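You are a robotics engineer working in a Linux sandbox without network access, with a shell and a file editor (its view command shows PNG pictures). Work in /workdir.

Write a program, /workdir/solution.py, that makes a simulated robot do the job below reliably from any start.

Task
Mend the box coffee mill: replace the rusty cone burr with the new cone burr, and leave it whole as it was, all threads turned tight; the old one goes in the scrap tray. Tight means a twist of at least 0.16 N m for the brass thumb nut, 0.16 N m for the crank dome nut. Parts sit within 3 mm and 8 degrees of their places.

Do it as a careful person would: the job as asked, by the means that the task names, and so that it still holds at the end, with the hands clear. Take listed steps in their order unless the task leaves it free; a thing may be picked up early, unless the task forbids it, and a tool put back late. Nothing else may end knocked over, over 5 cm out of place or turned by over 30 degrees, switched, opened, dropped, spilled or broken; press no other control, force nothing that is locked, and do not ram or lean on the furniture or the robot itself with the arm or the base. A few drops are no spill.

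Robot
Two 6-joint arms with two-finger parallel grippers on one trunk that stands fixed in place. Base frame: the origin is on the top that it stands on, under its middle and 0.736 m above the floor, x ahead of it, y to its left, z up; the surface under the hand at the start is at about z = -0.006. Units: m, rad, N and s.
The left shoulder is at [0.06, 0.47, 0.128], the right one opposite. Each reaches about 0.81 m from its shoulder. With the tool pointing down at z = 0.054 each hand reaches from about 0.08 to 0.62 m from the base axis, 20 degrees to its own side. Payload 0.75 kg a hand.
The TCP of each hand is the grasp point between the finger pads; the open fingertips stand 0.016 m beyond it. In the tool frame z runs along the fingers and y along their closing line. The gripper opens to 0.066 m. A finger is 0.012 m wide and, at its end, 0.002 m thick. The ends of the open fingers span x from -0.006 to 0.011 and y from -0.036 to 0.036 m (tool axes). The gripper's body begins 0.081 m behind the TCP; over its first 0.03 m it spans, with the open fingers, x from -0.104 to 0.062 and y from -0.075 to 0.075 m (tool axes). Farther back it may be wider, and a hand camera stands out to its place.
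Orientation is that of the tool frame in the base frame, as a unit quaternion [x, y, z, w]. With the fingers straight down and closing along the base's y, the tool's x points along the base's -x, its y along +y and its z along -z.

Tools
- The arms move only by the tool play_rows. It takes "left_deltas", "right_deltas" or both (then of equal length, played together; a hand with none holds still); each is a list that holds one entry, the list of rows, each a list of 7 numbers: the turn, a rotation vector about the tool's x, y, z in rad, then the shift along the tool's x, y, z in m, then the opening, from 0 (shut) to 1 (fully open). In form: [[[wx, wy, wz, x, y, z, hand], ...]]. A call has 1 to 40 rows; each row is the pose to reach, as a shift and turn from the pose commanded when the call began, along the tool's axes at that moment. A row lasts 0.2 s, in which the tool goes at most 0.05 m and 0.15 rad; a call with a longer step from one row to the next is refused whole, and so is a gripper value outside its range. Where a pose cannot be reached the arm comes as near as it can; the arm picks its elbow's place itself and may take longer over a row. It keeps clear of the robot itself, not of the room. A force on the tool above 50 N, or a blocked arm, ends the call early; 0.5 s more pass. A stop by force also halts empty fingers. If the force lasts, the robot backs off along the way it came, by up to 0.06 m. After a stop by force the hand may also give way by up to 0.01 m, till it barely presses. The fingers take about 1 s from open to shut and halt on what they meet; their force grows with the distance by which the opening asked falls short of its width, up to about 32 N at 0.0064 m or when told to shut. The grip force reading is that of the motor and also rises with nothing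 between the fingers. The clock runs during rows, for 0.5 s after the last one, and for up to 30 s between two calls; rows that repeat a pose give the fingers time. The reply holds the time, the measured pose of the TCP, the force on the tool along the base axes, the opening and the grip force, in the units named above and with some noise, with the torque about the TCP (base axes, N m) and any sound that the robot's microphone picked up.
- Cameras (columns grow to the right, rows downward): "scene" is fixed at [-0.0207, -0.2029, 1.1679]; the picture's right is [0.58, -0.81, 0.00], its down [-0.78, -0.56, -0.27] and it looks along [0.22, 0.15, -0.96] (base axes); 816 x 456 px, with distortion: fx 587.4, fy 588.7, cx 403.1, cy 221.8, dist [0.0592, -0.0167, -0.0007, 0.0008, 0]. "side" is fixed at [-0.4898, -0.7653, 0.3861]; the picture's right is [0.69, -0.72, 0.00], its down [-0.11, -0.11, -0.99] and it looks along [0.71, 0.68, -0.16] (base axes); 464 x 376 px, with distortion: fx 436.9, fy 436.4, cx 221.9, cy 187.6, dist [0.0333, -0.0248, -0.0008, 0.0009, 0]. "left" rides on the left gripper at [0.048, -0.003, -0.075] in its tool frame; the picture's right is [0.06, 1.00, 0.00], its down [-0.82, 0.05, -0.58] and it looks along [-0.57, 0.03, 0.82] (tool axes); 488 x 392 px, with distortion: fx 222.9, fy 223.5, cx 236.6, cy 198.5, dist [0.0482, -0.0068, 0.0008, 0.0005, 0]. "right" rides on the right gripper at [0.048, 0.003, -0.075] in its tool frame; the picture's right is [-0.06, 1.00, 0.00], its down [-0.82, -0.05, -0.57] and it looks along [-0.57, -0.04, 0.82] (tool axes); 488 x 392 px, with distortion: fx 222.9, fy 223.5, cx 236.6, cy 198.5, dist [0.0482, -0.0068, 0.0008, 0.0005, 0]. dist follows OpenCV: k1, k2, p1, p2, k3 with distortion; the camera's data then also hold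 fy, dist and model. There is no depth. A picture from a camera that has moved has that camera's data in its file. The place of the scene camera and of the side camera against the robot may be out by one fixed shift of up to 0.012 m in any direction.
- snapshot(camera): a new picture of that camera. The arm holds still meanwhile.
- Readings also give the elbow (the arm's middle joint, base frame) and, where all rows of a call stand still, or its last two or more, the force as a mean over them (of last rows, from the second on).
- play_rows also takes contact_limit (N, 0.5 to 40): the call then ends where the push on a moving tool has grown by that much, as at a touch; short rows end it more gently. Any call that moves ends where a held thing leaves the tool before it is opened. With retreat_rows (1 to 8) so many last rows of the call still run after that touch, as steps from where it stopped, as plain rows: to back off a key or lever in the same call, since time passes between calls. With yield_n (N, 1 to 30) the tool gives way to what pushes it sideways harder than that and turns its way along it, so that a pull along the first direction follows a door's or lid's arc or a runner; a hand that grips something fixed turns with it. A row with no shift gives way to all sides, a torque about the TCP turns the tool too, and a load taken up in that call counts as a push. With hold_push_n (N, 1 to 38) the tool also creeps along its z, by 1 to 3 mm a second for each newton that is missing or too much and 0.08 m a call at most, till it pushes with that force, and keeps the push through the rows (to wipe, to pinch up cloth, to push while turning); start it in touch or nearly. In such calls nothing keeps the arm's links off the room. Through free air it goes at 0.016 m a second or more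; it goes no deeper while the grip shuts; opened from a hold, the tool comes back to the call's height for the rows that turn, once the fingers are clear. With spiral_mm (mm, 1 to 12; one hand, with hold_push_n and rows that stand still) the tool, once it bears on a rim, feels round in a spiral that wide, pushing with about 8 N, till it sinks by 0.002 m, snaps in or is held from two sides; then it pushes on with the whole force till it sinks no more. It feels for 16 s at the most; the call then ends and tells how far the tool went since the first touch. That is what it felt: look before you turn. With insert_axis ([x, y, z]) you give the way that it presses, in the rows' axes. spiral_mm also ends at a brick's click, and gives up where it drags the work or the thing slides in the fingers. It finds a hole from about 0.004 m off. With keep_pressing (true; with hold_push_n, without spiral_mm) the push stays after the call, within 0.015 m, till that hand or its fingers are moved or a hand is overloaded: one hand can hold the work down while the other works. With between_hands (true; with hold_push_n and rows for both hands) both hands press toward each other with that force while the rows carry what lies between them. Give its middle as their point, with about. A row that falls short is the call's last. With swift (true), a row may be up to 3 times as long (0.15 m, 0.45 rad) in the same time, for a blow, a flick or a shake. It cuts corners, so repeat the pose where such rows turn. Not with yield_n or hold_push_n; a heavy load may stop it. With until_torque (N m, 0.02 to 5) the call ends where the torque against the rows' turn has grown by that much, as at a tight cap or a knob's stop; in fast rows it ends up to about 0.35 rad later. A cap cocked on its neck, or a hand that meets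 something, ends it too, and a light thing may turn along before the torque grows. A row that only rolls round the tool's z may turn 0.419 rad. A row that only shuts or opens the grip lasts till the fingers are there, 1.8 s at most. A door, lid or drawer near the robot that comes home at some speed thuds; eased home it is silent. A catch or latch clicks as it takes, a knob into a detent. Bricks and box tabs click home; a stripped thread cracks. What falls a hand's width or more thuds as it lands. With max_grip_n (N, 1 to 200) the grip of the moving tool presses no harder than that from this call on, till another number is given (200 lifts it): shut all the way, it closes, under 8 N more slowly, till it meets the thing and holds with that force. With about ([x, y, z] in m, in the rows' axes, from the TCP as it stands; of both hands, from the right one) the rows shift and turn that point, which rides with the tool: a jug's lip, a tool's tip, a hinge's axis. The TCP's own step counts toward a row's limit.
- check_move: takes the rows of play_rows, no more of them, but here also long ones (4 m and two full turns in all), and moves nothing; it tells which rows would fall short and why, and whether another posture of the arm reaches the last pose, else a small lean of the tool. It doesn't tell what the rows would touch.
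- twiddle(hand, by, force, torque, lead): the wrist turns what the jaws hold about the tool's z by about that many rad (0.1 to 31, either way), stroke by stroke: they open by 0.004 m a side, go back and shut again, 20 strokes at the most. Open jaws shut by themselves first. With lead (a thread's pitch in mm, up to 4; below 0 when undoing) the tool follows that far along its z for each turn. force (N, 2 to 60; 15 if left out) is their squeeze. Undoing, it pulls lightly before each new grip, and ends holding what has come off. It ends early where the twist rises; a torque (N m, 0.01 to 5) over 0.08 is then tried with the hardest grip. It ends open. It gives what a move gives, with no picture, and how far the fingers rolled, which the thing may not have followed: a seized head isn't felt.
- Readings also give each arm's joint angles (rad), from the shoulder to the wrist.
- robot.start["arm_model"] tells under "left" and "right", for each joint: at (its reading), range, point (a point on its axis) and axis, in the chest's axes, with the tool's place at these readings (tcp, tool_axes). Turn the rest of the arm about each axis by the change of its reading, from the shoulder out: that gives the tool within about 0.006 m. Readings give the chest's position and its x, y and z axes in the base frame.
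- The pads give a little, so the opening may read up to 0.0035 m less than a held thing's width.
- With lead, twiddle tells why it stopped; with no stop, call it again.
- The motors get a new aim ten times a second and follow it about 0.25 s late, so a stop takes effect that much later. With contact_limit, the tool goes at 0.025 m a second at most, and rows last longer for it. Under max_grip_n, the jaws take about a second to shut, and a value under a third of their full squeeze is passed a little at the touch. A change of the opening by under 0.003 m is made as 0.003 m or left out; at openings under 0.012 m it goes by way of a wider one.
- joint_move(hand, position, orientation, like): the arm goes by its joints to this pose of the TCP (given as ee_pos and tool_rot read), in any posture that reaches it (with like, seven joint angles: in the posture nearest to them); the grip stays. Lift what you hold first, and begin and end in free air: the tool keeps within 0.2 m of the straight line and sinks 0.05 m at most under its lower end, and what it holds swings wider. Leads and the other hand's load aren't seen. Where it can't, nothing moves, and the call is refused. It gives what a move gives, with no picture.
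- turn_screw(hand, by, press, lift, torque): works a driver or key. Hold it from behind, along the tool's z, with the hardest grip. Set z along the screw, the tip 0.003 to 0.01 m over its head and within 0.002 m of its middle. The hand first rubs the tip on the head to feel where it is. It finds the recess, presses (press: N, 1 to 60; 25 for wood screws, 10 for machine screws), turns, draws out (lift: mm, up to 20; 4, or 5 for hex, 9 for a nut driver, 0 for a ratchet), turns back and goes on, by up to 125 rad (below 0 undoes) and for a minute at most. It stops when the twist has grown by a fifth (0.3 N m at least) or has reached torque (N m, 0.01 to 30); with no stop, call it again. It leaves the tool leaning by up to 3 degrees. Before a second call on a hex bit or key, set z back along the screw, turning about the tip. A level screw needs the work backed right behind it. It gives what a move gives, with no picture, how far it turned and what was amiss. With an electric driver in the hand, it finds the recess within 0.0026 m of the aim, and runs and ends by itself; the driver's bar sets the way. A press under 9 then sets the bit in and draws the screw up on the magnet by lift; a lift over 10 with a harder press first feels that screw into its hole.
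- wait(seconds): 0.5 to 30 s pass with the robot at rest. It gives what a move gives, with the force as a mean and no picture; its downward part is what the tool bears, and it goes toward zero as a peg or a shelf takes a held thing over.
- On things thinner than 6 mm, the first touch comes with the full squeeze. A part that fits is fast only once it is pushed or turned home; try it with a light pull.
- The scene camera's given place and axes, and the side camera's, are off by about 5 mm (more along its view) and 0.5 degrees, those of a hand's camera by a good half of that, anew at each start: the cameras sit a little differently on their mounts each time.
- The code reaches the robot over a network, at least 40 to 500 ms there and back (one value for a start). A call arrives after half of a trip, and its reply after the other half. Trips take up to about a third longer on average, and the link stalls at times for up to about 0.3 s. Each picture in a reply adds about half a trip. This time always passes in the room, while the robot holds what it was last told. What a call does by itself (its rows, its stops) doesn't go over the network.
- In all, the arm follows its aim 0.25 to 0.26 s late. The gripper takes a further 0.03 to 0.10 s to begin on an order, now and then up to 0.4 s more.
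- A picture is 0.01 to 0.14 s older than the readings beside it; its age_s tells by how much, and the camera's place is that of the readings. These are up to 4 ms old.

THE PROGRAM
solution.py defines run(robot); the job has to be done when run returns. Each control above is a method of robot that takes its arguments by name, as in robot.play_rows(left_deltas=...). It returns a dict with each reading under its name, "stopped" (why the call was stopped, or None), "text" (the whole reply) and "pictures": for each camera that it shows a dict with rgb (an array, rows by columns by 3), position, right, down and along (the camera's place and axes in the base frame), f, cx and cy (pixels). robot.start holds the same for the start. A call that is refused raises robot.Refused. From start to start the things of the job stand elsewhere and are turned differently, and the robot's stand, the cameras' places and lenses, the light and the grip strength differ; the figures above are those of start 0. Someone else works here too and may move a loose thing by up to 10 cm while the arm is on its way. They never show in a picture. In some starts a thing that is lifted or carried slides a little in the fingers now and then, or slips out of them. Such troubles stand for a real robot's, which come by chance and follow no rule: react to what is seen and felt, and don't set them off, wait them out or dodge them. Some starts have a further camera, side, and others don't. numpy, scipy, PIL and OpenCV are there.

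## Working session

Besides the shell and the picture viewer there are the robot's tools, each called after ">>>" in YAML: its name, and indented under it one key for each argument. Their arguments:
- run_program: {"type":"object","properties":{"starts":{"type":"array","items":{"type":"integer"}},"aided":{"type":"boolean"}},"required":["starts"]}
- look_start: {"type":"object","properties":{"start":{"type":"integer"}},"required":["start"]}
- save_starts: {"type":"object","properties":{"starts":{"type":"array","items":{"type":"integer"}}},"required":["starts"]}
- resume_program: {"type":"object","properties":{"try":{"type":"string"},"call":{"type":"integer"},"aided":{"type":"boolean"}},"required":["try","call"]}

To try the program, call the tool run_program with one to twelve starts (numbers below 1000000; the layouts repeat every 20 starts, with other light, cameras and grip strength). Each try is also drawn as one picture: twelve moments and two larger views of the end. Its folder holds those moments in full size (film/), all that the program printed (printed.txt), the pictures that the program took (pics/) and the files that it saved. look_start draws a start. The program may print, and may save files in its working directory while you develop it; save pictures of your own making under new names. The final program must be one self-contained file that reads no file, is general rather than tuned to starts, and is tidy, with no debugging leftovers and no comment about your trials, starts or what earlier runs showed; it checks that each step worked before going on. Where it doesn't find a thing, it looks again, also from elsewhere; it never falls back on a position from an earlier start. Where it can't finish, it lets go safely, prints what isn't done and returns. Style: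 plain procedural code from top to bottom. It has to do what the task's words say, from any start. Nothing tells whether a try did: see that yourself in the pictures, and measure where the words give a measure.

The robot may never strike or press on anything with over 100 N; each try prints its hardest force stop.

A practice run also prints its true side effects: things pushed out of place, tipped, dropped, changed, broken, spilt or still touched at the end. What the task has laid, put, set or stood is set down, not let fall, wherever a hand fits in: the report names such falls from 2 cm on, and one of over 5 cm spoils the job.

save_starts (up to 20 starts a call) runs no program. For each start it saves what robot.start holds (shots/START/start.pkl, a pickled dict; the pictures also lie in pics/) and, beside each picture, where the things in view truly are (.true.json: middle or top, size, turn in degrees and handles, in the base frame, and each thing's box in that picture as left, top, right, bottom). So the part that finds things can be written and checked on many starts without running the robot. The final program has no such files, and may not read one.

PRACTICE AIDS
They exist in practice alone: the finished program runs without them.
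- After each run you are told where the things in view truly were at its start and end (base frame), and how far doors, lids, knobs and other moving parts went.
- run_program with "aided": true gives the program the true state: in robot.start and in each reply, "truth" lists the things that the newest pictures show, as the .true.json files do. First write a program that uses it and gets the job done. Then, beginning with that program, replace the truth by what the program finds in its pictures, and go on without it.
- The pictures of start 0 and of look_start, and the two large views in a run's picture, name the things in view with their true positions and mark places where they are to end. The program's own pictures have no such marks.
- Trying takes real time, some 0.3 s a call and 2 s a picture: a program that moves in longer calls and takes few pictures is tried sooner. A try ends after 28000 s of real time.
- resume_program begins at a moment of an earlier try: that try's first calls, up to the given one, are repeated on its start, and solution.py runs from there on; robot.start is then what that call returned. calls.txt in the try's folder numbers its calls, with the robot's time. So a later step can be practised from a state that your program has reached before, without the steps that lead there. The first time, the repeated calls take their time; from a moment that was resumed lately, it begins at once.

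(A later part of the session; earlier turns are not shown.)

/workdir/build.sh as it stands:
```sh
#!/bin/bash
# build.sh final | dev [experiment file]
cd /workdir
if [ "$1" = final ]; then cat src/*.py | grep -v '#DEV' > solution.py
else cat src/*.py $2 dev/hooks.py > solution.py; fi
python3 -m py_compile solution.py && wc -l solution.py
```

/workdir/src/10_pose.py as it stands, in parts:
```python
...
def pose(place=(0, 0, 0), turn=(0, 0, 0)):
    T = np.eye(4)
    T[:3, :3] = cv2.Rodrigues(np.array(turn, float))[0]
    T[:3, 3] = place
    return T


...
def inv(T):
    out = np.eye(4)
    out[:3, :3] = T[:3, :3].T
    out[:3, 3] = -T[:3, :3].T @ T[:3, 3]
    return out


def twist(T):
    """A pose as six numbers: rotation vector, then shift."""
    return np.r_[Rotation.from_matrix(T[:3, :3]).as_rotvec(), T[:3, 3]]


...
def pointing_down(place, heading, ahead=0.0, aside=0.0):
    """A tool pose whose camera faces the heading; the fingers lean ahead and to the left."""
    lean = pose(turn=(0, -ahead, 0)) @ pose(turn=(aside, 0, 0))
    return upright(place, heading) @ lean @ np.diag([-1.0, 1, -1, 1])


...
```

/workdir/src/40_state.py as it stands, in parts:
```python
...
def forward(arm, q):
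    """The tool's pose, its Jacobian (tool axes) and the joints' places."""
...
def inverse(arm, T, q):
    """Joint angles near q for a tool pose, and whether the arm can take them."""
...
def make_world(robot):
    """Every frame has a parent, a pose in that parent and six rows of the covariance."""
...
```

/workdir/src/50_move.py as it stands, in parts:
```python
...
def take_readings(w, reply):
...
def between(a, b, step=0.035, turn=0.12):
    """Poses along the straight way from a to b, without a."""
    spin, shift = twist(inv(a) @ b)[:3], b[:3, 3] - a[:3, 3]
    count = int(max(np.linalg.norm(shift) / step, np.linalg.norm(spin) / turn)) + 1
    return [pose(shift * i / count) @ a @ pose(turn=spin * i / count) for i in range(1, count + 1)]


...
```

```bash
cd /workdir && cat src/50_move.py dev/hooks.py dev/e1.py; cat tmp/mm.py
```

```text
# ---------------------------------------------------------------- moving

JOINT_PLAY = np.array([2.2, 7, 6, 3, 2.5, 3]) * 1e-3  # half the command's dead band, by friction
JOINT_SLACK = np.array([0.06, 0.06, 0.08, 0.15, 0.2, 0.15]) * DEG


def take_readings(w, reply):
    for hand, arm in w.arms.items():
        T = pose(reply[hand + "_ee_pos"], Rotation.from_quat(reply[hand + "_tool_rot"]).as_rotvec())
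        q = inverse(arm, T, np.array(reply[hand + "_joint angles"])[arm.used])[0]
        kept = np.exp(-np.abs(q - arm.q).max() / 0.3)
        rows = w.rows[hand + " slack"]
        w.errors[hand + " slack"] *= kept
        w.cov[rows, :] *= kept
        w.cov[:, rows] *= kept
        loosen(w, hand + " slack", JOINT_SLACK * np.sqrt(1 - kept ** 2))
        arm.q, arm.width = q, reply[hand + "_gripper_width"]
        arm.force = np.array(reply.get(hand + "_mean force", reply[hand + "_ft_force"]))
    return reply


def play(w, hand, poses, **options):
    """Takes the tool through true poses, allowing for the arm's errors and friction."""
    arm = w.arms[hand]
    q, rows = true_joints(w, hand), []
    error, back = q - arm.q, inv(forward(arm, arm.q)[0])
    play_then = arm.play
    for T in poses:
        q, before = inverse(arm, T, q)[0], q
        arm.play = np.clip(arm.play + 2 * (q - before), -JOINT_PLAY, JOINT_PLAY)
        aim = forward(arm, q - error + arm.play - play_then)[0]
        rows.append([*twist(back @ aim), arm.opening])
    return take_readings(w, w.robot.play_rows(**{hand + "_deltas": [np.array(rows).tolist()]}, **options))


def between(a, b, step=0.035, turn=0.12):
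    """Poses along the straight way from a to b, without a."""
    spin, shift = twist(inv(a) @ b)[:3], b[:3, 3] - a[:3, 3]
    count = int(max(np.linalg.norm(shift) / step, np.linalg.norm(spin) / turn)) + 1
    return [pose(shift * i / count) @ a @ pose(turn=spin * i / count) for i in range(1, count + 1)]


def follow(w, hand, poses, **options):
    for i in range(0, len(poses), 22):
        reply = play(w, hand, poses[i:i + 22], **options)
        if reply["stopped"]:
            break
    return reply


def move(w, hand, T, step=0.035, **options):
    return follow(w, hand, between(where(w, hand), T, step), **options)


def settle(w, hand, T, within=0.6 * MM, tries=5):
    """Corrects until the readings put the tool at T."""
    for _ in range(tries):
        now = where(w, hand)
        miss = (T[:3, 3] - now[:3, 3]) * (1, 1, 0.6)
        if np.linalg.norm(miss) < within and np.linalg.norm(twist(inv(now) @ T)[:3]) < within / 0.06:
            return True
        move(w, hand, T)
    return False


def grip(w, hand, width):
    arm = w.arms[hand]
    arm.opening = float(np.clip(width / FULL_OPENING, 0, 1))
    take_readings(w, w.robot.play_rows(**{hand + "_deltas": [[[0, 0, 0, 0, 0, 0, arm.opening]] * 2]}))
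    return arm.width



# ======================= DEV HOOKS
import os as _os, pickle as _pk, time as _tm, traceback as _tb
np.set_printoptions(suppress=True, linewidth=200, precision=1)
_D = SimpleNamespace(f=None, n=0, t=0, truth={}, w=None, pic=None, rec=None)
def L(*a):
    print(f"[{_D.n} {_D.t:.0f}s]", *a, file=_D.f, flush=True)
_NM = {"mill": "box coffee mill", "rusty burr": "rusty cone burr", "new burr": "new cone burr", "ring burr": "ring burr", "hopper": "bean hopper", "near thumb nut": "brass thumb nut", "far thumb nut": "brass thumb nut", "crank": "mill crank", "dome nut": "crank dome nut"}
_CE = {"mill": (0, 0, 94.2), "rusty burr": (0, 0, 15.5), "new burr": (0, 0, 15.5), "ring burr": (0, 0, 11), "hopper": (0, 0, 33.2), "near thumb nut": (0, 0, 7), "far thumb nut": (0, 0, 7), "crank": (45.5, 0, 19.5), "dome nut": (0, 0, 9.25)}
def fmt(T):
    return f"{T[:3,3]*1000} yaw {yaw_of(T)/DEG:.1f} lean {T[:2,2]/DEG}" + (" FLIP" if T[2,2] < 0 else "")
def tru(w, name):
    c = _D.truth.get(_NM.get(name))
    if not c or name not in w.parent: return ""
    p = apply(where(w, name), np.array(_CE[name]) * MM * w.scale)
    t = min(c, key=lambda t: np.linalg.norm(t["centre"] - p))
    return f"| est-true {(p - t['centre'])*1000} tyaw {t['yaw']} ttilt {t['tilt']}"
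class _Rob:
    def __init__(s, r):
        s.r = r; s.start = r.start; s.Refused = r.Refused; s.note(r.start)
    def note(s, rep):
        new = {}
        for t in rep.get("truth") or []: new.setdefault(t["name"], []).append(t)
        if new: _D.truth = new
        _D.t = rep.get("time_s", _D.t)
    def __getattr__(s, k):
        def call(**a):
            try: rep = getattr(s.r, k)(**a)
            except s.r.Refused as e:
                L("REFUSED", k, e); raise
            _D.n += 1; s.note(rep)
            _pk.dump((k, a, {x: (y if x != "pictures" else {c: {**p, "rgb": cv2.imencode(".png", p["rgb"], [cv2.IMWRITE_PNG_COMPRESSION, 1])[1]} for c, p in y.items()}) for x, y in rep.items()}), _D.rec); _D.rec.flush()
            if k != "snapshot":
                h = a.get("hand") or ("right" if "right_deltas" in a else "left")
                ex = {x: y for x, y in rep.items() if y and not x.startswith(("left_", "right_", "chest", "time_s", "text", "truth", "pictures")) and "joints allow" not in x}
                rows = a.get(h + "_deltas", [[]])[0]
                L("  .", k, h[0], len(rows), np.array(rows[-1][:6]) * [57.3, 57.3, 57.3, 1e3, 1e3, 1e3] if rows else "", {x: y for x, y in a.items() if "deltas" not in x and x != "hand"} or "", "p", np.array(rep.get(h + "_ee_pos", [0])) * 1000, "F", rep.get(h + "_ft_force"), "Tz", rep.get(h + "_ft_torque", [0])[-1], "w", rep.get(h + "_gripper_width"), "q6", rep.get(h + "_joint angles", [0])[-1], ex or "")
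            return rep
        return call
def _flush():
    pic = _D.pic
    if pic is None: return
    im = cv2.resize((255 * (pic["rgb"][..., ::-1] / 255.) ** .7).astype(np.uint8), None, fx=2, fy=2, interpolation=cv2.INTER_CUBIC)
    for P, hit in pic.get("marks", [])[-4:]:
        for p, h in zip(project(pic, P), hit):
            cv2.circle(im, (int(p[0] * 2 + 1), int(p[1] * 2 + 1)), 1, (0, 255, 0) if h > .25 else (255, 0, 255), -1)
    cv2.imwrite(f"ov/{pic['n']:04d}_{pic['camera'][0]}.jpg", im, [cv2.IMWRITE_JPEG_QUALITY, 88]); _D.pic = None
_snapshot = snapshot
def snapshot(w, camera):
    _flush(); _D.w = w; pic = _snapshot(w, camera); pic["n"] = _D.n; _D.pic = pic
    _pk.dump({k: v for k, v in vars(w).items() if k != "robot" and "pic" not in k}, open(f"st/{_D.n:04d}.pkl", "wb"))
    return pic
_match = match
def match(w, pic, name, *a, **k):
    f = _match(w, pic, name, *a, **k); _D.last = f; return f
_measure = measure
def measure(w, pic, name, *a, **k):
    ok = _measure(w, pic, name, *a, **k); f = _D.last; st = f.update[2]
    L("see", pic["camera"][0], name, "OK" if ok else "NO", f"{f.share:.2f} chi {np.sqrt(st@np.linalg.solve(f.update[1], st)):.1f}", st * [57.3, 57.3, 57.3, 1e3, 1e3, 1e3], fmt(where(w, name)), f"s {w.scale:.3f}" if name == "mill" else "", tru(w, name))
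    return ok
def _wrap(name):
    fn = globals().get(name)
    if fn is None: return
    def g(w, *a, **k):
        L(">>", name, *[x for x in a if isinstance(x, (str, float, int))]); r = fn(w, *a, **k)
        L("<<", name, r if isinstance(r, (str, float, int, bool, np.bool_)) else ""); return r
    globals()[name] = g
for _n in "calibrate_camera take unscrew stand fetch fit_on screw_on scrap survey recover".split(): _wrap(_n)
def load_world(robot, path):
    w = SimpleNamespace(**_pk.load(open(path, "rb"))); w.robot = robot; return w
_run = run
def run(robot):
    _os.makedirs("ov", exist_ok=True); _os.makedirs("st", exist_ok=True); cv2.setNumThreads(1)
    _D.f = open("log.txt", "w"); _D.rec = open("rec.pkl", "wb"); _pk.dump(robot.start, _D.rec); t = _tm.time(); c = _tm.process_time()
    try: _run(_Rob(robot))
    except Exception:
        L(_tb.format_exc()); print("CRASH", _tb.format_exc()[-300:])
    _flush(); L("real", _tm.time() - t, "cpu", _tm.process_time() - c)
def begin(robot):
    w = make_world(robot)
    T = {t['name']: t for t in robot.start['truth']}; m = T['box coffee mill']
    attach(w, "mill", "table", upright([*m['centre'][:2], -0.004], (m['yaw'] + 90) * DEG), doubt(0, 3, 10, 0))
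    for p in SEATS:
        if p != "new burr": mark_seated(w, p)
    for h, sg in (("right", -1), ("left", 1)):
        move(w, h, pointing_down((0.2, sg * 0.28, 0.31), -sg * 0.8)); calibrate_camera(w, h)
        L(twist(w.local[h + " camera"] @ inv(w.arms[h].mount)) * 1000)
    measure(w, snapshot(w, "scene"), "mill")
    c = where(w, "mill")[:3, 3]
    for h, sg in (("right", -1), ("left", 1)):
        for y in (-0.5, -1.25, -2.0):
            move(w, h, pointing_down(c + (-0.04 * np.cos(y), -0.04 * np.sin(y) * sg, 0.26), y * sg)); measure(w, snapshot(w, h), "mill")
        L(w.errors[h + " joints"] / DEG)
        if h == "right": move(w, h, pointing_down((0.2, sg * 0.28, 0.28), -sg * 0.8))
    return w
def aim(w, h, part, grasp, n=2):
    for i in range(n):
        settle(w, h, grasp()); measure(w, snapshot(w, h), "mill")
        L("miss", twist(inv(grasp()) @ where(w, h)) * [57.3, 57.3, 57.3, 1e3, 1e3, 1e3])
def run(robot):
    w = begin(robot); h = "left"
    g = lambda up=0: pointing_down(where(w, "dome nut")[:3, 3] + (0, 0, 0.0055 * w.scale + TIP + up), -1.25)
    w.arms[h].opening = 0.6
    aim(w, h, "dome nut", lambda: g(0.025), 1); aim(w, h, "dome nut", g)
    grip(w, h, 0); measure(w, snapshot(w, h), "mill")
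    for i in range(5):
        r = take_readings(w, robot.twiddle(hand=h, by=-6.28, force=32, lead=-2.0))
        loosen(w, "mill", doubt(0, 3, 2, 0)); pic = snapshot(w, h); measure(w, pic, "mill"); L(tru(w, "dome nut"))
        if w.arms[h].width < 0.027: break
import sys,cv2,numpy as np,os
out,cols,sc=sys.argv[1],int(sys.argv[2]),float(sys.argv[3])
ims=[]
for f in sys.argv[4:]:
    im=cv2.imread(f); im=cv2.resize(im,(int(488*sc),int(392*sc)),interpolation=cv2.INTER_CUBIC if sc>1 else cv2.INTER_AREA)
    cv2.putText(im,os.path.basename(f)[:-4],(4,14),0,0.45,(0,255,255),1); ims.append(im)
while len(ims)%cols: ims.append(ims[0]*0)
cv2.imwrite(out,np.vstack([np.hstack(ims[i:i+cols]) for i in range(0,len(ims),cols)]))
```

```bash
cd /workdir && cut -c1-260 runs/004_start4/log.txt | tail -45; python3 -c "
import pickle
f=open('runs/004_start4/rec.pkl','rb');s=pickle.load(f)
while True:
    try:k,a,r=pickle.load(f)
    except: break
    if k=='twiddle': print(r['text'][:1800]); print('----')
"
```

```text
[6 9s]   . play_rows r 9 [  -0.6    0.    17.  -222.5  166.1   49.2]  p [236.7  -2.8 254.8] F [-4.8, -12.5, -7.8] Tz -0.04 w 0.066 q6 0.7 
[7 9s] see r mill OK 0.61 chi 1.3 [-0.8 -0.9 -3.3  5.9 -5.4  3.7] [270.7  19.8  -2.5] yaw 8.7 lean [0. 0.] s 1.013 | est-true [-1.3  1.8  2.9] tyaw -81.0 ttilt 0
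[8 11s]   . play_rows r 6 [  1.3  -0.6 -39.3  -9.8 -34.2  -5.4]  p [263.1 -23.3 252. ] F [8.0, 19.0, 9.1] Tz 0.02 w 0.066 q6 -0.047 
[9 11s] see r mill OK 0.62 chi 1.0 [ 0.2 -0.   0.   0.8  0.  -0.2] [270.7  19.3  -3.3] yaw 8.7 lean [0. 0.] s 1.016 | est-true [-1.3  1.3  2.4] tyaw -81.0 ttilt 0
[10 14s]   . play_rows r 7 [ -0.2  -1.1 -43.3 -12.9 -24.   -1.8]  p [288.8 -23.7 265.2] F [-0.3, 1.6, 2.4] Tz -0.04 w 0.066 q6 -0.85 
[11 14s] see r mill OK 0.66 chi 1.5 [0.2 0.1 0.1 1.  0.4 0.4] [271.3  19.2  -4.3] yaw 8.7 lean [0. 0.] s 1.022 | est-true [-0.7  1.2  1.9] tyaw -81.0 ttilt 0
[11 14s] [-0.1  0.  -0.   1.  -0.2 -2.8]
[12 18s]   . play_rows r 11 [  0.1   1.1  68.8 212.3 177.4 -17.7]  p [ 204.8 -285.   279.1] F [3.7, 4.3, 3.2] Tz -0.02 w 0.066 q6 0.166 
[13 20s]   . play_rows l 8 [   0.3    0.5  -17.6 -201.9 -145.2   55.3]  p [236.1  38.3 251.1] F [-5.4, 12.6, -7.0] Tz -0.01 w 0.066 q6 0.684 
[14 20s] see l mill OK 0.58 chi 2.3 [  0.6   4.1   1.8 -16.5  13.4   2.4] [270.9  19.5  -4.3] yaw 8.8 lean [0. 0.] s 1.023 | est-true [-1.1  1.5  2. ] tyaw -81.0 ttilt 0
[15 23s]   . play_rows l 7 [  3.7   1.6  41.6  -6.   35.9 -13.3]  p [258.1  60.4 257.6] F [5.1, -11.5, 3.8] Tz 0.02 w 0.066 q6 -0.106 
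[16 23s] see l mill OK 0.62 chi 1.6 [-0.1  0.1 -0.   1.3  0.1 -0.6] [271.2  19.6  -5.3] yaw 8.7 lean [0. 0.] s 1.026 | est-true [-0.8  1.6  1.3] tyaw -81.0 ttilt 0
[17 26s]   . play_rows l 7 [ -0.2  -0.3  43.1 -11.9  29.3   0. ]  p [286.7  62.3 264. ] F [-7.7, 12.0, -7.6] Tz 0.0 w 0.066 q6 -0.916 
[18 26s] see l mill OK 0.53 chi 1.1 [ 0.1  0.2 -0.   0.1 -0.1 -0.5] [271.8  19.5  -5.9] yaw 8.7 lean [0. 0.] s 1.028 | est-true [-0.2  1.5  0.9] tyaw -81.0 ttilt 0
[18 26s] [ 2.1  0.4  0.1 -4.  -2.1 -0.8]
[19 29s]   . play_rows l 7 [  0.3   0.5 -43.3 -37.6   1.6  37.9]  p [273.5  27.5 229. ] F [-3.8, 7.3, -2.6] Tz -0.02 w 0.04 q6 -0.108 
[20 30s]   . play_rows l 1 [-0.   0.3 -0.2  3.9 -0.8 -1. ]  p [272.3  27.9 222.5] F [2.8, -5.0, 0.5] Tz -0.03 w 0.04 q6 -0.099 
[21 32s]   . play_rows l 1 [ -0.3  -1.2   0.6   0.8   0.8 -11.2]  p [272.1  27.8 231. ] F [8.4, -15.6, 5.4] Tz -0.01 w 0.04 q6 -0.106 
[22 33s]   . play_rows l 1 [ 0.1  0.4 -0.5  1.1  2.2  5.9]  p [272.7  29.4 225.5] F [8.6, -16.1, 6.8] Tz -0.02 w 0.04 q6 -0.108 
[23 34s]   . play_rows l 1 [-0.1 -1.1  0.2 -1.9 -1.6 -6.4]  p [273.4  27.9 228.2] F [0.5, -0.3, -5.1] Tz 0.05 w 0.04 q6 -0.108 
[24 34s] see l mill OK 0.58 chi 0.6 [ 0.1  0.  -0.1 -0.6  0.2 -0. ] [272.1  19.5  -6. ] yaw 8.6 lean [0. 0.] s 1.028 | est-true [0.1 1.5 0.8] tyaw -81.0 ttilt 0
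[24 34s] miss [ 0.  -0.4  0.  -0.9  0.8 -0.3]
[25 35s]   . play_rows l 1 [ 0.   1.  -0.5  1.7 -0.1 28.9]  p [273.7  27.  202.4] F [8.1, -16.5, 4.8] Tz -0.02 w 0.04 q6 -0.105 
[26 36s]   . play_rows l 1 [ 0.3 -0.2  0.2  1.5 -1.8 -1. ]  p [272.8  27.2 203.9] F [8.9, -16.5, 4.9] Tz -0.02 w 0.04 q6 -0.103 
[27 37s]   . play_rows l 1 [ 0.2 -0.1  0.3  1.1  0.6  0.4]  p [272.   29.1 203.6] F [9.3, -16.4, 5.4] Tz 0.0 w 0.04 q6 -0.106 
[28 38s]   . play_rows l 1 [ 0.1 -0.3 -0.3 -2.8  0.6  0.4]  p [270.7  28.3 203.6] F [2.6, -6.0, 1.1] Tz 0.02 w 0.04 q6 -0.106 
[29 39s]   . play_rows l 1 [-0.7  0.7 -0.2 -0.7  2.5  3. ]  p [273.2  29.3 203.6] F [-0.6, 0.8, -2.3] Tz 0.0 w 0.04 q6 -0.108 
[30 39s] see l mill OK 0.58 chi 0.9 [-0.1 -0.  -0.  -0.4 -0.6 -0.3] [272.4  19.5  -6.5] yaw 8.6 lean [0. 0.] s 1.029 | est-true [0.4 1.5 0.4] tyaw -81.0 ttilt 0
[30 39s] miss [-0.3  0.   0.1  1.   1.7 -0.4]
[31 41s]   . play_rows l 1 [ 0.6 -0.   0.  -1.2 -4.1  0.5]  p [272.   28.3 204.4] F [-3.6, 7.4, -4.3] Tz 0.05 w 0.04 q6 -0.105 
[32 42s]   . play_rows l 1 [ 0.1 -0.  -0.  -0.9 -0.1  1.3]  p [271.6  27.9 204.7] F [-3.4, 5.5, -3.0] Tz 0.0 w 0.04 q6 -0.105 
[33 43s]   . play_rows l 1 [-0.1  0.1 -0.1 -0.6  0.8  1.7]  p [271.6  27.9 204.7] F [-4.5, 8.1, -3.4] Tz 0.02 w 0.04 q6 -0.105 
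[34 44s]   . play_rows l 1 [-0.1  0.1 -0.1 -0.5  0.8  1.7]  p [272.2  26.6 204.6] F [-0.1, -0.2, 2.0] Tz 0.0 w 0.04 q6 -0.105 
[35 45s]   . play_rows l 1 [-0.1  0.9 -0.1  2.1  0.6  1.4]  p [271.8  28.1 204.6] F [-1.8, 3.0, -0.8] Tz 0.02 w 0.04 q6 -0.105 
[36 45s] see l mill OK 0.57 chi 0.7 [ 0.  -0.1 -0.  -0.1  0.1  0.1] [272.4  19.5  -6.5] yaw 8.6 lean [0. 0.] s 1.029 | est-true [0.4 1.5 0.4] tyaw -81.0 ttilt 0
[36 45s] miss [-0.  -0.2  0.   0.3 -0.1 -1.6]
[37 47s]   . play_rows l 2 [0. 0. 0. 0. 0. 0.]  p [271.2  29.5 204.4] F [-6.5, 12.2, -0.1] Tz 0.06 w 0.024 q6 -0.101 
[38 47s] see l mill OK 0.57 chi 0.7 [-0.  -0.  -0.  -0.1  0.2  0.2] [272.3  19.5  -6.4] yaw 8.6 lean [0. 0.] s 1.029 | est-true [0.3 1.5 0.5] tyaw -81.0 ttilt 0
[39 100s]   . twiddle l 0  {'by': -6.28, 'force': 32, 'lead': -2.0} p [274.3  26.1 245.2] F [-6.5, 10.7, -7.8] Tz 0.03 w 0.0658 q6 0.508 {'stopped': 'the force on the tool changed by as much as was asked; the commanded pose is now the measured one', 'fingers r
[40 100s] see l mill OK 0.69 chi 0.3 [-0.   0.  -0.  -0.5 -0.2  0.1] [272.2  19.3  -6.4] yaw 8.5 lean [0. 0.] s 1.029 | est-true [0.2 1.3 0.5] tyaw -81.0 ttilt 0
[40 100s] | est-true [0.2 1.3 0.2] tyaw 79.0 ttilt 0
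[41 104s]   . twiddle l 0  {'by': -6.28, 'force': 32, 'lead': -2.0} p [274.6  25.9 248.3] F [0.0, -0.2, 1.3] Tz 0.03 w 0.0 q6 0.511 {'stopped': 'the jaws are shut, and hold nothing'}
[42 104s] see l mill OK 0.68 chi 0.3 [-0.  -0.   0.1  0.2 -0.   0.1] [272.3  19.4  -6.4] yaw 8.6 lean [0. 0.] s 1.029 | est-true [0.3 1.4 0.5] tyaw -81.0 ttilt 0
[42 104s] | est-true [0.3 1.4 0.2] tyaw 79.0 ttilt 0
[42 104s] real 107.48308157920837 cpu 2.7476228259999997
time_s: 100.5
left_ee_pos: [0.2743, 0.0261, 0.2452]
left_tool_rot: [0.302, 0.952, -0.005, -0.045]
left_ft_force: [-6.5, 10.7, -7.8]
left_ft_torque: [-0.19, -0.18, 0.03]
left_gripper_width: 0.0658
left_gripper_force: 0.1
left_joint angles: [1.093, 0.625, 0.0, 0.578, 0.077, 1.993, 0.508]
left_elbow: [0.163, 0.2711, 0.3361]
right_ee_pos: [0.2041, -0.2857, 0.2784]
right_tool_rot: [-0.366, 0.93, -0.007, 0.007]
right_ft_force: [-1.8, -2.4, -1.6]
right_ft_torque: [0.16, -0.05, -0.02]
right_gripper_width: 0.066
right_gripper_force: 0.0
right_joint angles: [0.922, -0.403, 0.0, 1.803, -0.017, 1.737, 0.168]
right_elbow: [0.0222, -0.52, 0.427]
chest position: [-0.0003, -0.0001, 0.1281]
chest axes: [[1.0, 0.0, 0.0], [0.0, 1.0, 0.0], [0.0, 0.0, 1.0]]
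stopped: the force on the tool changed by as much as was asked; the commanded pose is now the measured one
fingers rolled: -2.81
strokes: 3
----
time_s: 104.1
left_ee_pos: [0.2746, 0.0259, 0.2483]
left_tool_rot: [0.301, 0.953, -0.007, -0.042]
left_ft_force: [0.0, -0.2, 1.3]
left_mean force: [-0.28, -0.06, 1.51]
left_ft_torque: [0.1, 0.01, 0.03]
left_gripper_width: 0.0
left_gripper_force: 25.3
left_joint angles: [1.093, 0.63, 0.0, 0.56, 0.077, 2.004, 0.511]
left_elbow: [0.163, 0.2699, 0.3361]
right_ee_pos: [0.2041, -0.2857, 0.2784]
right_tool_rot: [-0.366, 0.93, -0.007, 0.007]
right_ft_force: [-1.4, -1.8, -1.4]
right_mean force: [-1.29, -2.05, -1.62]
right_ft_torque: [0.14, -0.06, 0.02]
right_gripper_width: 0.066
right_gripper_force: 0.0
right_joint angles: [0.922, -0.403, 0.0, 1.803, -0.017, 1.737, 0.168]
right_elbow: [0.0222, -0.52, 0.427]
chest position: [-0.0003, -0.0001, 0.1281]
chest axes: [[1.0, 0.0, 0.0], [0.0, 1.0, 0.0], [0.0, 0.0, 1.0]]
fingers rolled: 0.0
strokes: 0
stopped: the jaws are shut, and hold nothing
----
```

View /workdir/start0/pics/000_scene.png

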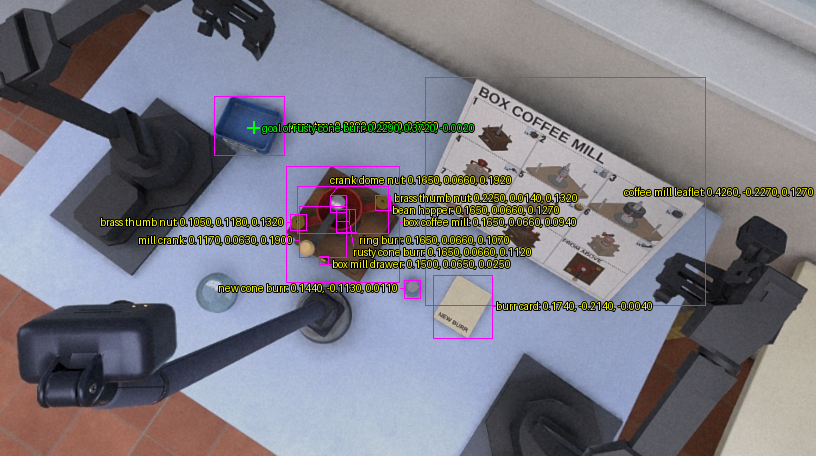

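```bash
cd /workdir && ls runs/004_start4 runs/004_start4/* | head -80; ls runs
```

```text
runs/004_start4/calls.txt
runs/004_start4/film.png
runs/004_start4/log.txt
runs/004_start4/printed.txt
runs/004_start4/rec.pkl
runs/004_start4/solution.py

runs/004_start4:
calls.txt
film
film.png
log.txt
ov
pics
printed.txt
rec.pkl
solution.py
st

runs/004_start4/film:
00_0s.png
01_5s.png
02_6s.png
03_11s.png
04_18s.png
05_23s.png
06_29s.png
07_35s.png
08_41s.png
09_47s.png
10_101s.png
11_105s.png

runs/004_start4/ov:
0002_r.jpg
0004_l.jpg
0005_s.jpg
0007_r.jpg
0009_r.jpg
0011_r.jpg
0014_l.jpg
0016_l.jpg
0018_l.jpg
0024_l.jpg
0030_l.jpg
0036_l.jpg
0038_l.jpg
0040_l.jpg
0042_l.jpg

runs/004_start4/pics:
000_left.json
000_left.png
000_right.json
000_right.png
000_scene.json
000_scene.png
000_side.json
000_side.png
002_right.json
002_right.png
004_left.json
004_left.png
006_scene.json
006_scene.png
008_right.json
008_right.png
011_right.json
011_right.png
013_right.json
013_right.png
017_left.json
017_left.png
020_left.json
020_left.png
022_left.json
022_left.png
029_left.json
029_left.png
036_left.json
002_start4
003_start1
003_start16
003_start18
003_start4
004_start4
```

```bash
cd /workdir && cat > dev/e2.py <<'EOF'
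def run(robot):
    import pickle
    w = make_world(robot); h = "left"; arm = w.arms[h]; take_readings(w, robot.start)
    S = SimpleNamespace(C=forward(arm, arm.q)[0]); out = []
    def go(Ts, tag):
        rows = [[*twist(inv(S.C) @ T), 0.6] for T in Ts]
        r = take_readings(w, robot.play_rows(left_deltas=[np.array(rows).tolist()])); S.C = Ts[-1]; note(r, tag)
    def note(r, tag):
        out.append(dict(tag=tag, C=S.C, qc=inverse(arm, S.C, arm.q)[0], q=arm.q.copy(), T=forward(arm, arm.q)[0], J=forward(arm, arm.q)[1], F=arm.force, M=r["left_ft_torque"], t=r["time_s"]))
    P = pointing_down((0.27, 0.05, 0.26), -1.2)
    go(between(S.C, P), "go")
    for s in (1, 3): note(take_readings(w, robot.wait(seconds=s)), "wait")
    for j, st, n in ((1, 4e-3, 7), (2, 4e-3, 6), (0, 2e-3, 5), (4, 3e-3, 5), (3, 3e-3, 4)):
        for d in [1] * n + [-1] * (n + 3):
            q = inverse(arm, S.C, arm.q)[0]; q[j] += d * st
            go([forward(arm, q)[0]], f"j{j+1}{'+' if d>0 else '-'}")
    for k, off in enumerate([(0, 0, 0), (0, 0, -.002), (.002, 0, -.002), (.002, .002, -.002), (0, 0, 0), (0, 0, .01), (0, 0, 0)]):
        T = pose(off) @ P; q = inverse(arm, T, arm.q)[0]
        amp = np.array([3, 12, 9, 4, 4, 4]) * 1e-3
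        go([forward(arm, q + amp * a * (-1) ** i)[0] for i, a in enumerate(np.linspace(1.6, 0.3, 12))] + [T] * 2, "dither")
    pickle.dump(out, open("sysid.pkl", "wb"))
EOF
./build.sh dev dev/e2.py
```

```text
795 solution.py
```

>>> run_program:
  starts: [4]
  aided: true

```text
start 4: the program ran to its end; ended at 105 s after 79 calls; force stops 0; side effects: none; picture: runs/005_start4/film.png
truly, at the start (base frame, m): new cone burr middle [0.472, 0.077, 0.009], turned 8.0 degrees; ring burr middle [0.272, 0.018, 0.103], turned -81.0 degrees; bean hopper middle [0.272, 0.018, 0.122], turned -36.0 degrees; mill crank middle [0.226, 0.011, 0.184], turned -171.0 degrees; brass thumb nut middle [0.21, 0.064, 0.127], turned 110.0 degrees; brass thumb nut middle [0.335, -0.028, 0.127], turned -135.0 degrees; crank dome nut middle [0.272, 0.018, 0.186], turned -81.0 degrees; rusty cone burr middle [0.272, 0.018, 0.108], turned -81.0 degrees; scrap top [0.24, 0.332, -0.004], turned -42.0 degrees; box coffee mill middle [0.272, 0.018, 0.09], turned -81.0 degrees; scrap tray middle [0.24, 0.332, 0.006], turned -42.0 degrees; box mill drawer middle [0.257, 0.016, 0.022], slid to 0.0 (shut 0.0, open 0.077); burr card middle [0.305, -0.26, -0.005], turned -81.0 degrees; water flask middle [0.014, 0.12, 0.031], turned -90.0 degrees
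truly, at the end (base frame, m): new cone burr middle [0.472, 0.077, 0.009], turned 8.0 degrees; ring burr middle [0.272, 0.018, 0.103], turned -81.0 degrees; bean hopper middle [0.272, 0.018, 0.122], turned -36.0 degrees; mill crank middle [0.226, 0.011, 0.184], turned -171.0 degrees; brass thumb nut middle [0.21, 0.064, 0.127], turned 110.0 degrees; brass thumb nut middle [0.335, -0.028, 0.127], turned -135.0 degrees; crank dome nut middle [0.272, 0.018, 0.186], turned -81.0 degrees; rusty cone burr middle [0.272, 0.018, 0.108], turned -81.0 degrees; scrap top [0.24, 0.332, -0.004], turned -42.0 degrees; box coffee mill middle [0.272, 0.018, 0.09], turned -81.0 degrees; box mill drawer middle [0.257, 0.016, 0.022], slid to 0.0 (shut 0.0, open 0.077); water flask middle [0.014, 0.12, 0.031], turned -90.0 degrees; scrap tray middle [0.24, 0.332, 0.006], turned -42.0 degrees; burr card middle [0.305, -0.26, -0.005], turned -81.0 degrees; coffee mill leaflet middle [0.594, -0.202, 0.119], turned -85.0 degrees
truly, parts that move: box mill drawer slides from 0 (shut) to 77 (open) mm: 0 at the start, 0 to 0 on the way, 0 at the end
```

```bash
cd /workdir && cat > tmp/sysid.py <<'EOF'
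import pickle,sys,numpy as np
np.set_printoptions(suppress=True,linewidth=200,precision=1,formatter={'float':lambda x:f"{x:5.1f}"})
o=pickle.load(open(sys.argv[1]+'/sysid.pkl','rb')); q0=o[0]['qc']
for e in o:
    R=e['T'][:3,:3]; tau=e['J'].T@np.r_[R.T@e['M'],R.T@e['F']]
    if e['tag'][0]=='j':
        j=int(e['tag'][1])-1
        print(e['tag'],f"{(e['qc']-q0)[j]*1e3:5.1f}",(e['q']-q0)[:5]*1e3,f"{tau[j]:.2f}")
    else: print(e['tag'],(e['q']-e['qc'])*1e3,'tau',tau,'err',(e['T']-e['C'])[:3,3]*1e3,'F',e['F'])
EOF
python3 tmp/sysid.py $(ls -d runs/* | tail -1)
```

```text
go [  3.9  -6.5  15.7  -5.4  -6.4   6.9] tau [  0.2   1.6   3.5   0.2   2.5  -0.0] err [ -1.3   0.9  -1.5] F [ -6.2  11.8  -7.5]
wait [  4.1  -6.6  15.2  -6.5  -7.5   6.9] tau [ -0.0   1.6   3.7   0.1   2.6   0.0] err [ -1.1   0.7  -1.3] F [ -6.4  12.8  -7.9]
wait [  4.1  -6.6  15.2  -6.5  -7.5   6.9] tau [ -0.0   1.5   3.6   0.1   2.6   0.0] err [ -1.1   0.7  -1.3] F [ -6.3  12.8  -7.7]
j2+   4.0 [  3.6  -1.0   9.6  -5.4  -5.7] 1.59
j2+   8.0 [  3.1   7.0   2.2  -2.4  -1.0] 1.70
j2+  12.0 [  2.8  10.3  -0.2  -3.2   0.7] 0.58
j2+  16.0 [  2.6  16.1  -5.1  -3.0   4.4] -1.21
j2+  20.0 [  2.9  16.4   1.0  -4.0  -3.8] -1.51
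j2+  24.0 [  3.4  19.6   3.8  -4.6  -2.6] 0.53
j2+  28.0 [  3.3  27.4  -1.4  -4.1   3.7] 1.08
j2-  24.0 [  2.4  28.0  -2.4  -3.1   5.8] 1.10
j2-  20.0 [  1.9  25.4   1.9  -2.3   1.5] 0.21
j2-  16.0 [  1.9  25.6   1.3  -2.3   1.9] 0.80
j2-  12.0 [  2.9  26.6  -4.3  -7.0   6.6] -0.24
j2-   8.0 [  1.9  26.6  -4.2  -5.2   5.6] 0.58
j2-   4.0 [  1.4  25.6  -0.9  -4.4   0.6] 0.00
j2-  -0.0 [  2.1  26.9  -8.9  -5.2  10.0] 1.48
j2-  -4.0 [  1.7  25.2  -7.2  -4.4   7.3] 1.64
j2-  -8.0 [  0.9  25.4  -8.5  -2.6   7.4] 2.20
j2- -12.0 [  2.1  15.3 -14.0  -7.1   7.0] -1.31
j3+   4.0 [  1.4   9.7   1.9  -4.2  -2.5] 0.61
j3+   8.0 [ -1.6   9.4  -0.1  -2.2   3.3] -1.33
j3+  12.0 [ -1.4  10.6  -0.2  -3.0   5.0] -3.68
j3+  16.0 [ -1.0  10.1   1.6  -3.0   3.6] -3.23
j3+  20.0 [ -0.7   9.9   9.7  -4.4   5.6] -0.93
j3+  24.0 [ -0.8  10.4  12.0  -4.2   7.3] -3.65
j3-  20.0 [  0.1   8.6  15.7  -6.0   6.4] 1.07
j3-  16.0 [ -0.7  11.7  10.9  -4.4   2.6] -4.17
j3-  12.0 [ -0.8  11.2  11.7  -4.4   2.3] 0.48
j3-   8.0 [ -0.9   8.9   8.2  -3.6   5.4] -1.34
j3-   4.0 [ -1.0   8.8   3.8  -3.8   5.5] 1.66
j3-   0.0 [  0.2  10.4  -2.7  -3.0   7.6] -1.18
j3-  -4.0 [  0.9   9.8  -6.3  -3.2   7.4] 1.44
j3-  -8.0 [  0.7  10.1  -6.7  -3.2   7.5] 0.28
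j3- -12.0 [  0.5   8.5  -5.9  -2.4   5.5] 1.42
j1+   2.0 [  1.3   8.6 -14.4  -2.8   5.0] -0.20
j1+   4.0 [  1.5   8.3 -14.0  -2.8   4.9] -0.19
j1+   6.0 [  2.8   9.2 -15.5  -1.8   7.2] -0.19
j1+   8.0 [  6.4   9.6 -16.7  -1.0   5.4] 0.05
j1+  10.0 [  7.1   9.3 -16.4  -1.0   5.3] 0.01
j1-   8.0 [  7.1   9.3 -16.4  -1.0   5.3] -0.19
j1-   6.0 [  7.1   9.8 -17.1  -1.0   5.6] -0.29
j1-   4.0 [  5.8   9.1 -15.9  -1.0   5.1] 0.08
j1-   2.0 [  4.2   9.5 -16.9  -1.0   5.7] 0.15
j1-  -0.0 [  4.9   9.8 -18.1  -5.7   6.8] 0.31
j1-  -2.0 [  4.9   9.9 -18.7  -5.7   7.3] -0.28
j1-  -4.0 [  4.7   8.6 -21.8  -5.9   7.2] -0.00
j1-  -6.0 [  3.2   8.6 -22.8  -5.9   8.2] 0.26
j5+   3.0 [  2.0   8.9 -23.2  -5.9   8.4] -1.69
j5+   6.0 [  0.9   7.6 -16.6  -4.9   4.8] -1.79
j5+   9.0 [  1.2  10.0 -20.6  -5.7   9.0] -1.29
j5+  12.0 [ -0.3   8.6 -12.7  -5.5   7.0] -3.48
j5+  15.0 [ -0.5   8.4 -11.9  -5.1  15.4] 0.30
j5-  12.0 [ -0.5   9.0 -14.4  -5.1  17.2] 0.44
j5-   9.0 [ -3.0   7.4 -19.4  -3.5  18.4] 0.24
j5-   6.0 [ -3.0  11.1 -25.8  -1.6  20.2] -1.06
j5-   3.0 [ -3.3   8.2 -23.3  -1.8  16.0] 1.28
j5-  -0.0 [ -2.9   7.0 -21.2  -1.2   8.0] -0.89
j5-  -3.0 [ -3.0   9.7 -25.7  -3.1  10.8] -0.30
j5-  -6.0 [ -2.4   9.9 -25.3  -3.2   5.7] -1.38
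j5-  -9.0 [ -2.7   7.8 -29.8  -3.6   3.4] -0.73
j4+   3.0 [ -3.0  10.1 -28.9  -1.8  -0.7] -0.11
j4+   6.0 [ -3.2   9.3 -19.1   0.2  -6.4] -0.10
j4+   9.0 [ -3.2   9.3 -19.1   0.2  -6.4] -0.05
j4+  12.0 [ -3.7   9.3 -19.3   4.9  -6.3] -0.23
j4-   9.0 [ -3.5   9.0 -18.9   4.9  -6.5] 0.01
j4-   6.0 [ -4.7   8.5 -17.3   4.9  -7.5] -0.09
j4-   3.0 [ -3.5   8.7 -14.2   1.2  -8.9] 0.04
j4-  -0.0 [ -3.7   9.7 -15.9  -0.6  -7.2] 0.06
j4-  -3.0 [ -3.7   9.7 -15.9  -0.6  -7.2] 0.08
j4-  -6.0 [ -5.3   8.6 -14.0  -1.6  -9.7] 0.02
j4-  -9.0 [ -4.8   9.0 -13.6  -5.2  -8.6] 0.23
dither [  4.7   7.9  -9.1  -4.5   5.9   0.7] tau [  0.2  -0.9  -2.3   0.1  -1.6   0.0] err [ -0.8  -1.4  -1.1] F [  3.8  -8.6   5.1]
dither [  2.2  10.8   8.8  -3.8  -1.5   3.0] tau [  0.1   0.8   0.3  -0.1  -0.1   0.0] err [ -0.0  -0.7  -7.6] F [  0.5  -1.5  -1.0]
dither [  0.5   9.4  -6.8  -2.4   5.5   1.6] tau [ -0.3   0.9   1.4  -0.1   0.7  -0.0] err [  0.6  -0.7  -2.5] F [ -1.3   4.0  -3.3]
dither [  0.7  18.8 -10.1  -5.8  10.3  -1.9] tau [  0.3   1.3   1.1   0.1   0.3   0.0] err [  1.4  -1.0  -5.9] F [ -1.4   1.1  -3.4]
dither [  2.6  14.3 -11.2  -4.2   6.1   3.2] tau [ -0.5   0.3  -0.0  -0.1  -0.2  -0.1] err [  0.5  -1.9  -3.5] F [  1.5  -0.5  -0.2]
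dither [  0.7  17.0  -6.1  -4.1   2.6  -3.3] tau [  0.1  -0.9  -3.5   0.1  -3.1  -0.0] err [  1.5  -2.0  -6.3] F [  7.4 -15.1   7.2]
dither [ -1.2   8.9   4.7  -5.9   1.0  -1.1] tau [ -0.2   1.8   2.5   0.0   1.2  -0.0] err [  1.7   0.4  -5.5] F [ -3.0   6.9  -6.5]
```

```bash
cd /workdir && cat > tmp/rec.py <<'EOF'
import pickle,cv2
def load(d):
    f=open(d+'/rec.pkl','rb');out=[('start',{},pickle.load(f))]
    while True:
        try: out.append(pickle.load(f))
        except Exception: return out
def pic(rec,n):
    (c,p),=rec[n][2]['pictures'].items(); return c,dict(p,rgb=cv2.imdecode(p['rgb'],1))
EOF
cat > tmp/sysid2.py <<'EOF'
import pickle,sys,numpy as np,rec
np.set_printoptions(suppress=True,linewidth=200,precision=1,formatter={'float':lambda x:f"{x:5.1f}"})
o=pickle.load(open(sys.argv[1]+'/sysid.pkl','rb')); q0=o[0]['qc']; R=rec.load(sys.argv[1]); print(q0, R[0][2]['arm_model']['left']['point'])
for e,(k,a,r) in list(zip(o,R[1:]))[:48]:
    qr=np.array(r['left_joint angles'])[[0,1,3,4,5,6]]
    print(e['tag'],np.round((e['qc']-q0)[:3]*1e3).astype(int),np.round((qr-q0)*1e3).astype(int),(e['T']-o[0]['C'])[:3,3]*1e3,(e['T']-e['C'])[:3,3]*1e3,e['t'])
EOF
python3 tmp/sysid2.py runs/005_start4
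```

```text
[  1.1   0.4   0.8  -0.0   1.9  -0.1] [[0.06, 0.47, -0.048], [0.06, 0.47, 0.0], [0.06, 0.47, 0.0], [0.0861, 0.4401, 0.3033], [0.2115, 0.2961, 0.3627], [0.2742, 0.2241, 0.3923], [0.2731, 0.2253, 0.2876]]
go [0 0 0] [ 3 -8 16 -5 -8  8] [ -1.3   0.9  -1.5] [ -1.3   0.9  -1.5] 2.7
wait [0 0 0] [ 3 -7 15 -5 -8  7] [ -1.1   0.7  -1.3] [ -1.1   0.7  -1.3] 4.5
wait [0 0 0] [ 3 -7 15 -5 -8  7] [ -1.1   0.7  -1.3] [ -1.1   0.7  -1.3] 8.2
j2+ [0 4 0] [ 5 -3 13 -5 -8  7] [ -0.6  -0.2  -2.3] [ -0.8   0.3  -0.4] 9.3
j2+ [0 8 0] [ 3  7  1 -2 -1  7] [ -0.5  -1.2  -3.9] [ -1.0  -0.3  -0.1] 10.4
j2+ [ 0 12  0] [ 3  9  1 -2  1  5] [ -0.1  -1.4  -4.8] [ -0.8  -0.0   0.8] 11.6
j2+ [ 0 16  0] [ 3 16 -6 -2  6  5] [  0.2  -1.9  -6.1] [ -0.7  -0.1   1.4] 12.6
j2+ [ 0 20  0] [ 3 16  1 -3 -2  5] [  0.7  -2.7  -8.0] [ -0.4  -0.4   1.4] 13.6
j2+ [ 0 24  0] [ 3 21  1 -3 -1  5] [  0.5  -2.6 -10.3] [ -0.9   0.1   1.0] 14.6
j2+ [ 0 28  0] [ 3 26  1 -3  1  5] [  0.6  -2.9 -12.5] [ -1.0   0.2   0.7] 15.6
j2- [ 0 24  0] [ 3 26  1 -3  5  3] [  0.7  -2.6 -12.5] [ -0.7   0.1  -1.2] 16.6
j2- [ 0 20  0] [ 3 26 -1 -3  3  3] [  0.8  -2.6 -12.5] [ -0.3  -0.3  -3.1] 17.6
j2- [ 0 16  0] [ 3 26  1 -3  3  3] [  0.8  -2.6 -12.4] [ -0.1  -0.8  -4.9] 18.6
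j2- [ 0 12  0] [ 1 26 -4 -5  6  3] [  1.1  -2.3 -11.3] [  0.4  -0.9  -5.7] 19.6
j2- [0 8 0] [ 1 26 -3 -7  5  3] [  1.3  -2.4 -11.3] [  0.8  -1.5  -7.5] 20.6
j2- [0 4 0] [ 1 26 -3 -5  1  3] [  1.6  -2.8 -11.8] [  1.4  -2.3  -9.9] 21.6
j2- [0 0 0] [ 1 26 -8 -5  8  3] [  1.1  -2.2 -10.1] [  1.1  -2.2 -10.1] 22.6
j2- [ 0 -4  0] [ 1 26 -8 -5  8  3] [  1.2  -2.3  -9.8] [  1.4  -2.8 -11.7] 23.6
j2- [ 0 -8  0] [  1  26 -10  -5   8   3] [  1.3  -2.4  -9.5] [  1.8  -3.4 -13.3] 24.7
j2- [  0 -12   0] [  1  14 -11  -5   5   3] [  1.3  -1.8  -3.2] [  2.0  -3.2  -8.8] 25.7
j3+ [  0 -12   4] [ 1  9  3 -3 -2  3] [  0.8  -1.3  -5.1] [  1.7  -3.1  -9.6] 26.8
j3+ [  0 -12   8] [ 0  9  1 -3  3  3] [  1.3   0.0  -4.4] [  2.4  -2.2  -7.7] 27.8
j3+ [  0 -12  12] [ 0  9  3 -3  3  1] [  1.3   0.2  -4.9] [  2.6  -2.4  -7.1] 28.8
j3+ [  0 -12  16] [ 0  9  3 -3  3  1] [  1.1   0.1  -5.2] [  2.6  -3.0  -6.2] 29.8
j3+ [  0 -12  20] [ 0  9  9 -3  6  1] [  0.6   1.4  -7.4] [  2.3  -2.1  -7.3] 30.8
j3+ [  0 -12  24] [ 0  9 13 -3  6  1] [  0.4   1.9  -8.3] [  2.3  -2.0  -7.0] 31.7
j3- [  0 -12  20] [ 0  9 15 -3  8  1] [  0.1   2.3  -8.5] [  1.8  -1.2  -8.4] 32.8
j3- [  0 -12  16] [ 0  9 15 -3 -1  1] [  0.9   0.8  -8.6] [  2.4  -2.3  -9.6] 33.8
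j3- [  0 -12  12] [ 0  9 15 -3 -1  1] [  0.9   0.9  -8.6] [  2.2  -1.7 -10.8] 34.9
j3- [  0 -12   8] [ 0  9  8 -3  6  1] [  0.6   1.3  -6.5] [  1.7  -0.9  -9.8] 35.9
j3- [  0 -12   4] [ 0  9  4 -3  5  1] [  0.9   0.9  -5.2] [  1.8  -0.9  -9.7] 36.8
j3- [  0 -12   0] [ 1  9  1 -3  6  3] [  0.5   0.1  -4.1] [  1.2  -1.3  -9.7] 37.9
j3- [  0 -12  -4] [ 1  9 -4 -3  6  3] [  0.4  -0.4  -2.8] [  0.9  -1.5  -9.6] 38.9
j3- [  0 -12  -8] [ 1  9 -4 -3  6  3] [  0.5  -0.4  -2.8] [  0.8  -1.1 -10.7] 39.9
j3- [  0 -12 -12] [ 1  9 -6 -3  6  3] [  0.5  -0.5  -2.3] [  0.6  -0.8 -11.4] 41.0
j1+ [  2 -12 -12] [  1   7 -15  -3   6   3] [  0.7  -1.6   0.1] [  1.7  -1.5  -9.0] 42.0
j1+ [  4 -12 -12] [  1   7 -15  -3   6   3] [  0.6  -1.6   0.1] [  2.4  -1.1  -9.0] 43.0
j1+ [  6 -12 -12] [  3   7 -15  -2   6   1] [ -0.2  -1.8   0.1] [  2.5  -0.8  -9.0] 44.0
j1+ [  8 -12 -12] [  7   7 -15  -2   5   1] [ -1.6  -3.1   0.3] [  1.9  -1.7  -8.8] 45.0
j1+ [ 10 -12 -12] [  8   7 -15  -2   5   1] [ -1.9  -3.2   0.3] [  2.5  -1.4  -8.8] 46.0
j1- [  8 -12 -12] [  8   7 -15  -2   5   1] [ -1.9  -3.2   0.3] [  1.6  -1.8  -8.8] 47.0
j1- [  6 -12 -12] [  8   7 -15  -2   5   1] [ -1.9  -3.3   0.3] [  0.8  -2.3  -8.8] 48.0
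j1- [  4 -12 -12] [  7   7 -15  -2   5   0] [ -1.4  -2.9   0.3] [  0.4  -2.4  -8.8] 49.0
j1- [  2 -12 -12] [  5   9 -15  -2   5  -2] [ -0.7  -2.6   0.4] [  0.3  -2.5  -8.7] 50.0
j1- [  0 -12 -12] [  5   7 -15  -5   5   3] [ -0.2  -2.3   0.6] [ -0.1  -2.6  -8.5] 51.1
j1- [ -2 -12 -12] [  5   9 -17  -5   5   3] [ -0.2  -2.3   0.7] [ -0.9  -3.0  -8.4] 52.1
j1- [ -4 -12 -12] [  5   7 -22  -5   8   3] [ -0.0  -2.4   2.2] [ -1.5  -3.5  -6.9] 53.1
j1- [ -6 -12 -12] [  3   9 -22  -5   8   1] [  0.6  -2.0   2.5] [ -1.8  -3.6  -6.6] 54.1
```

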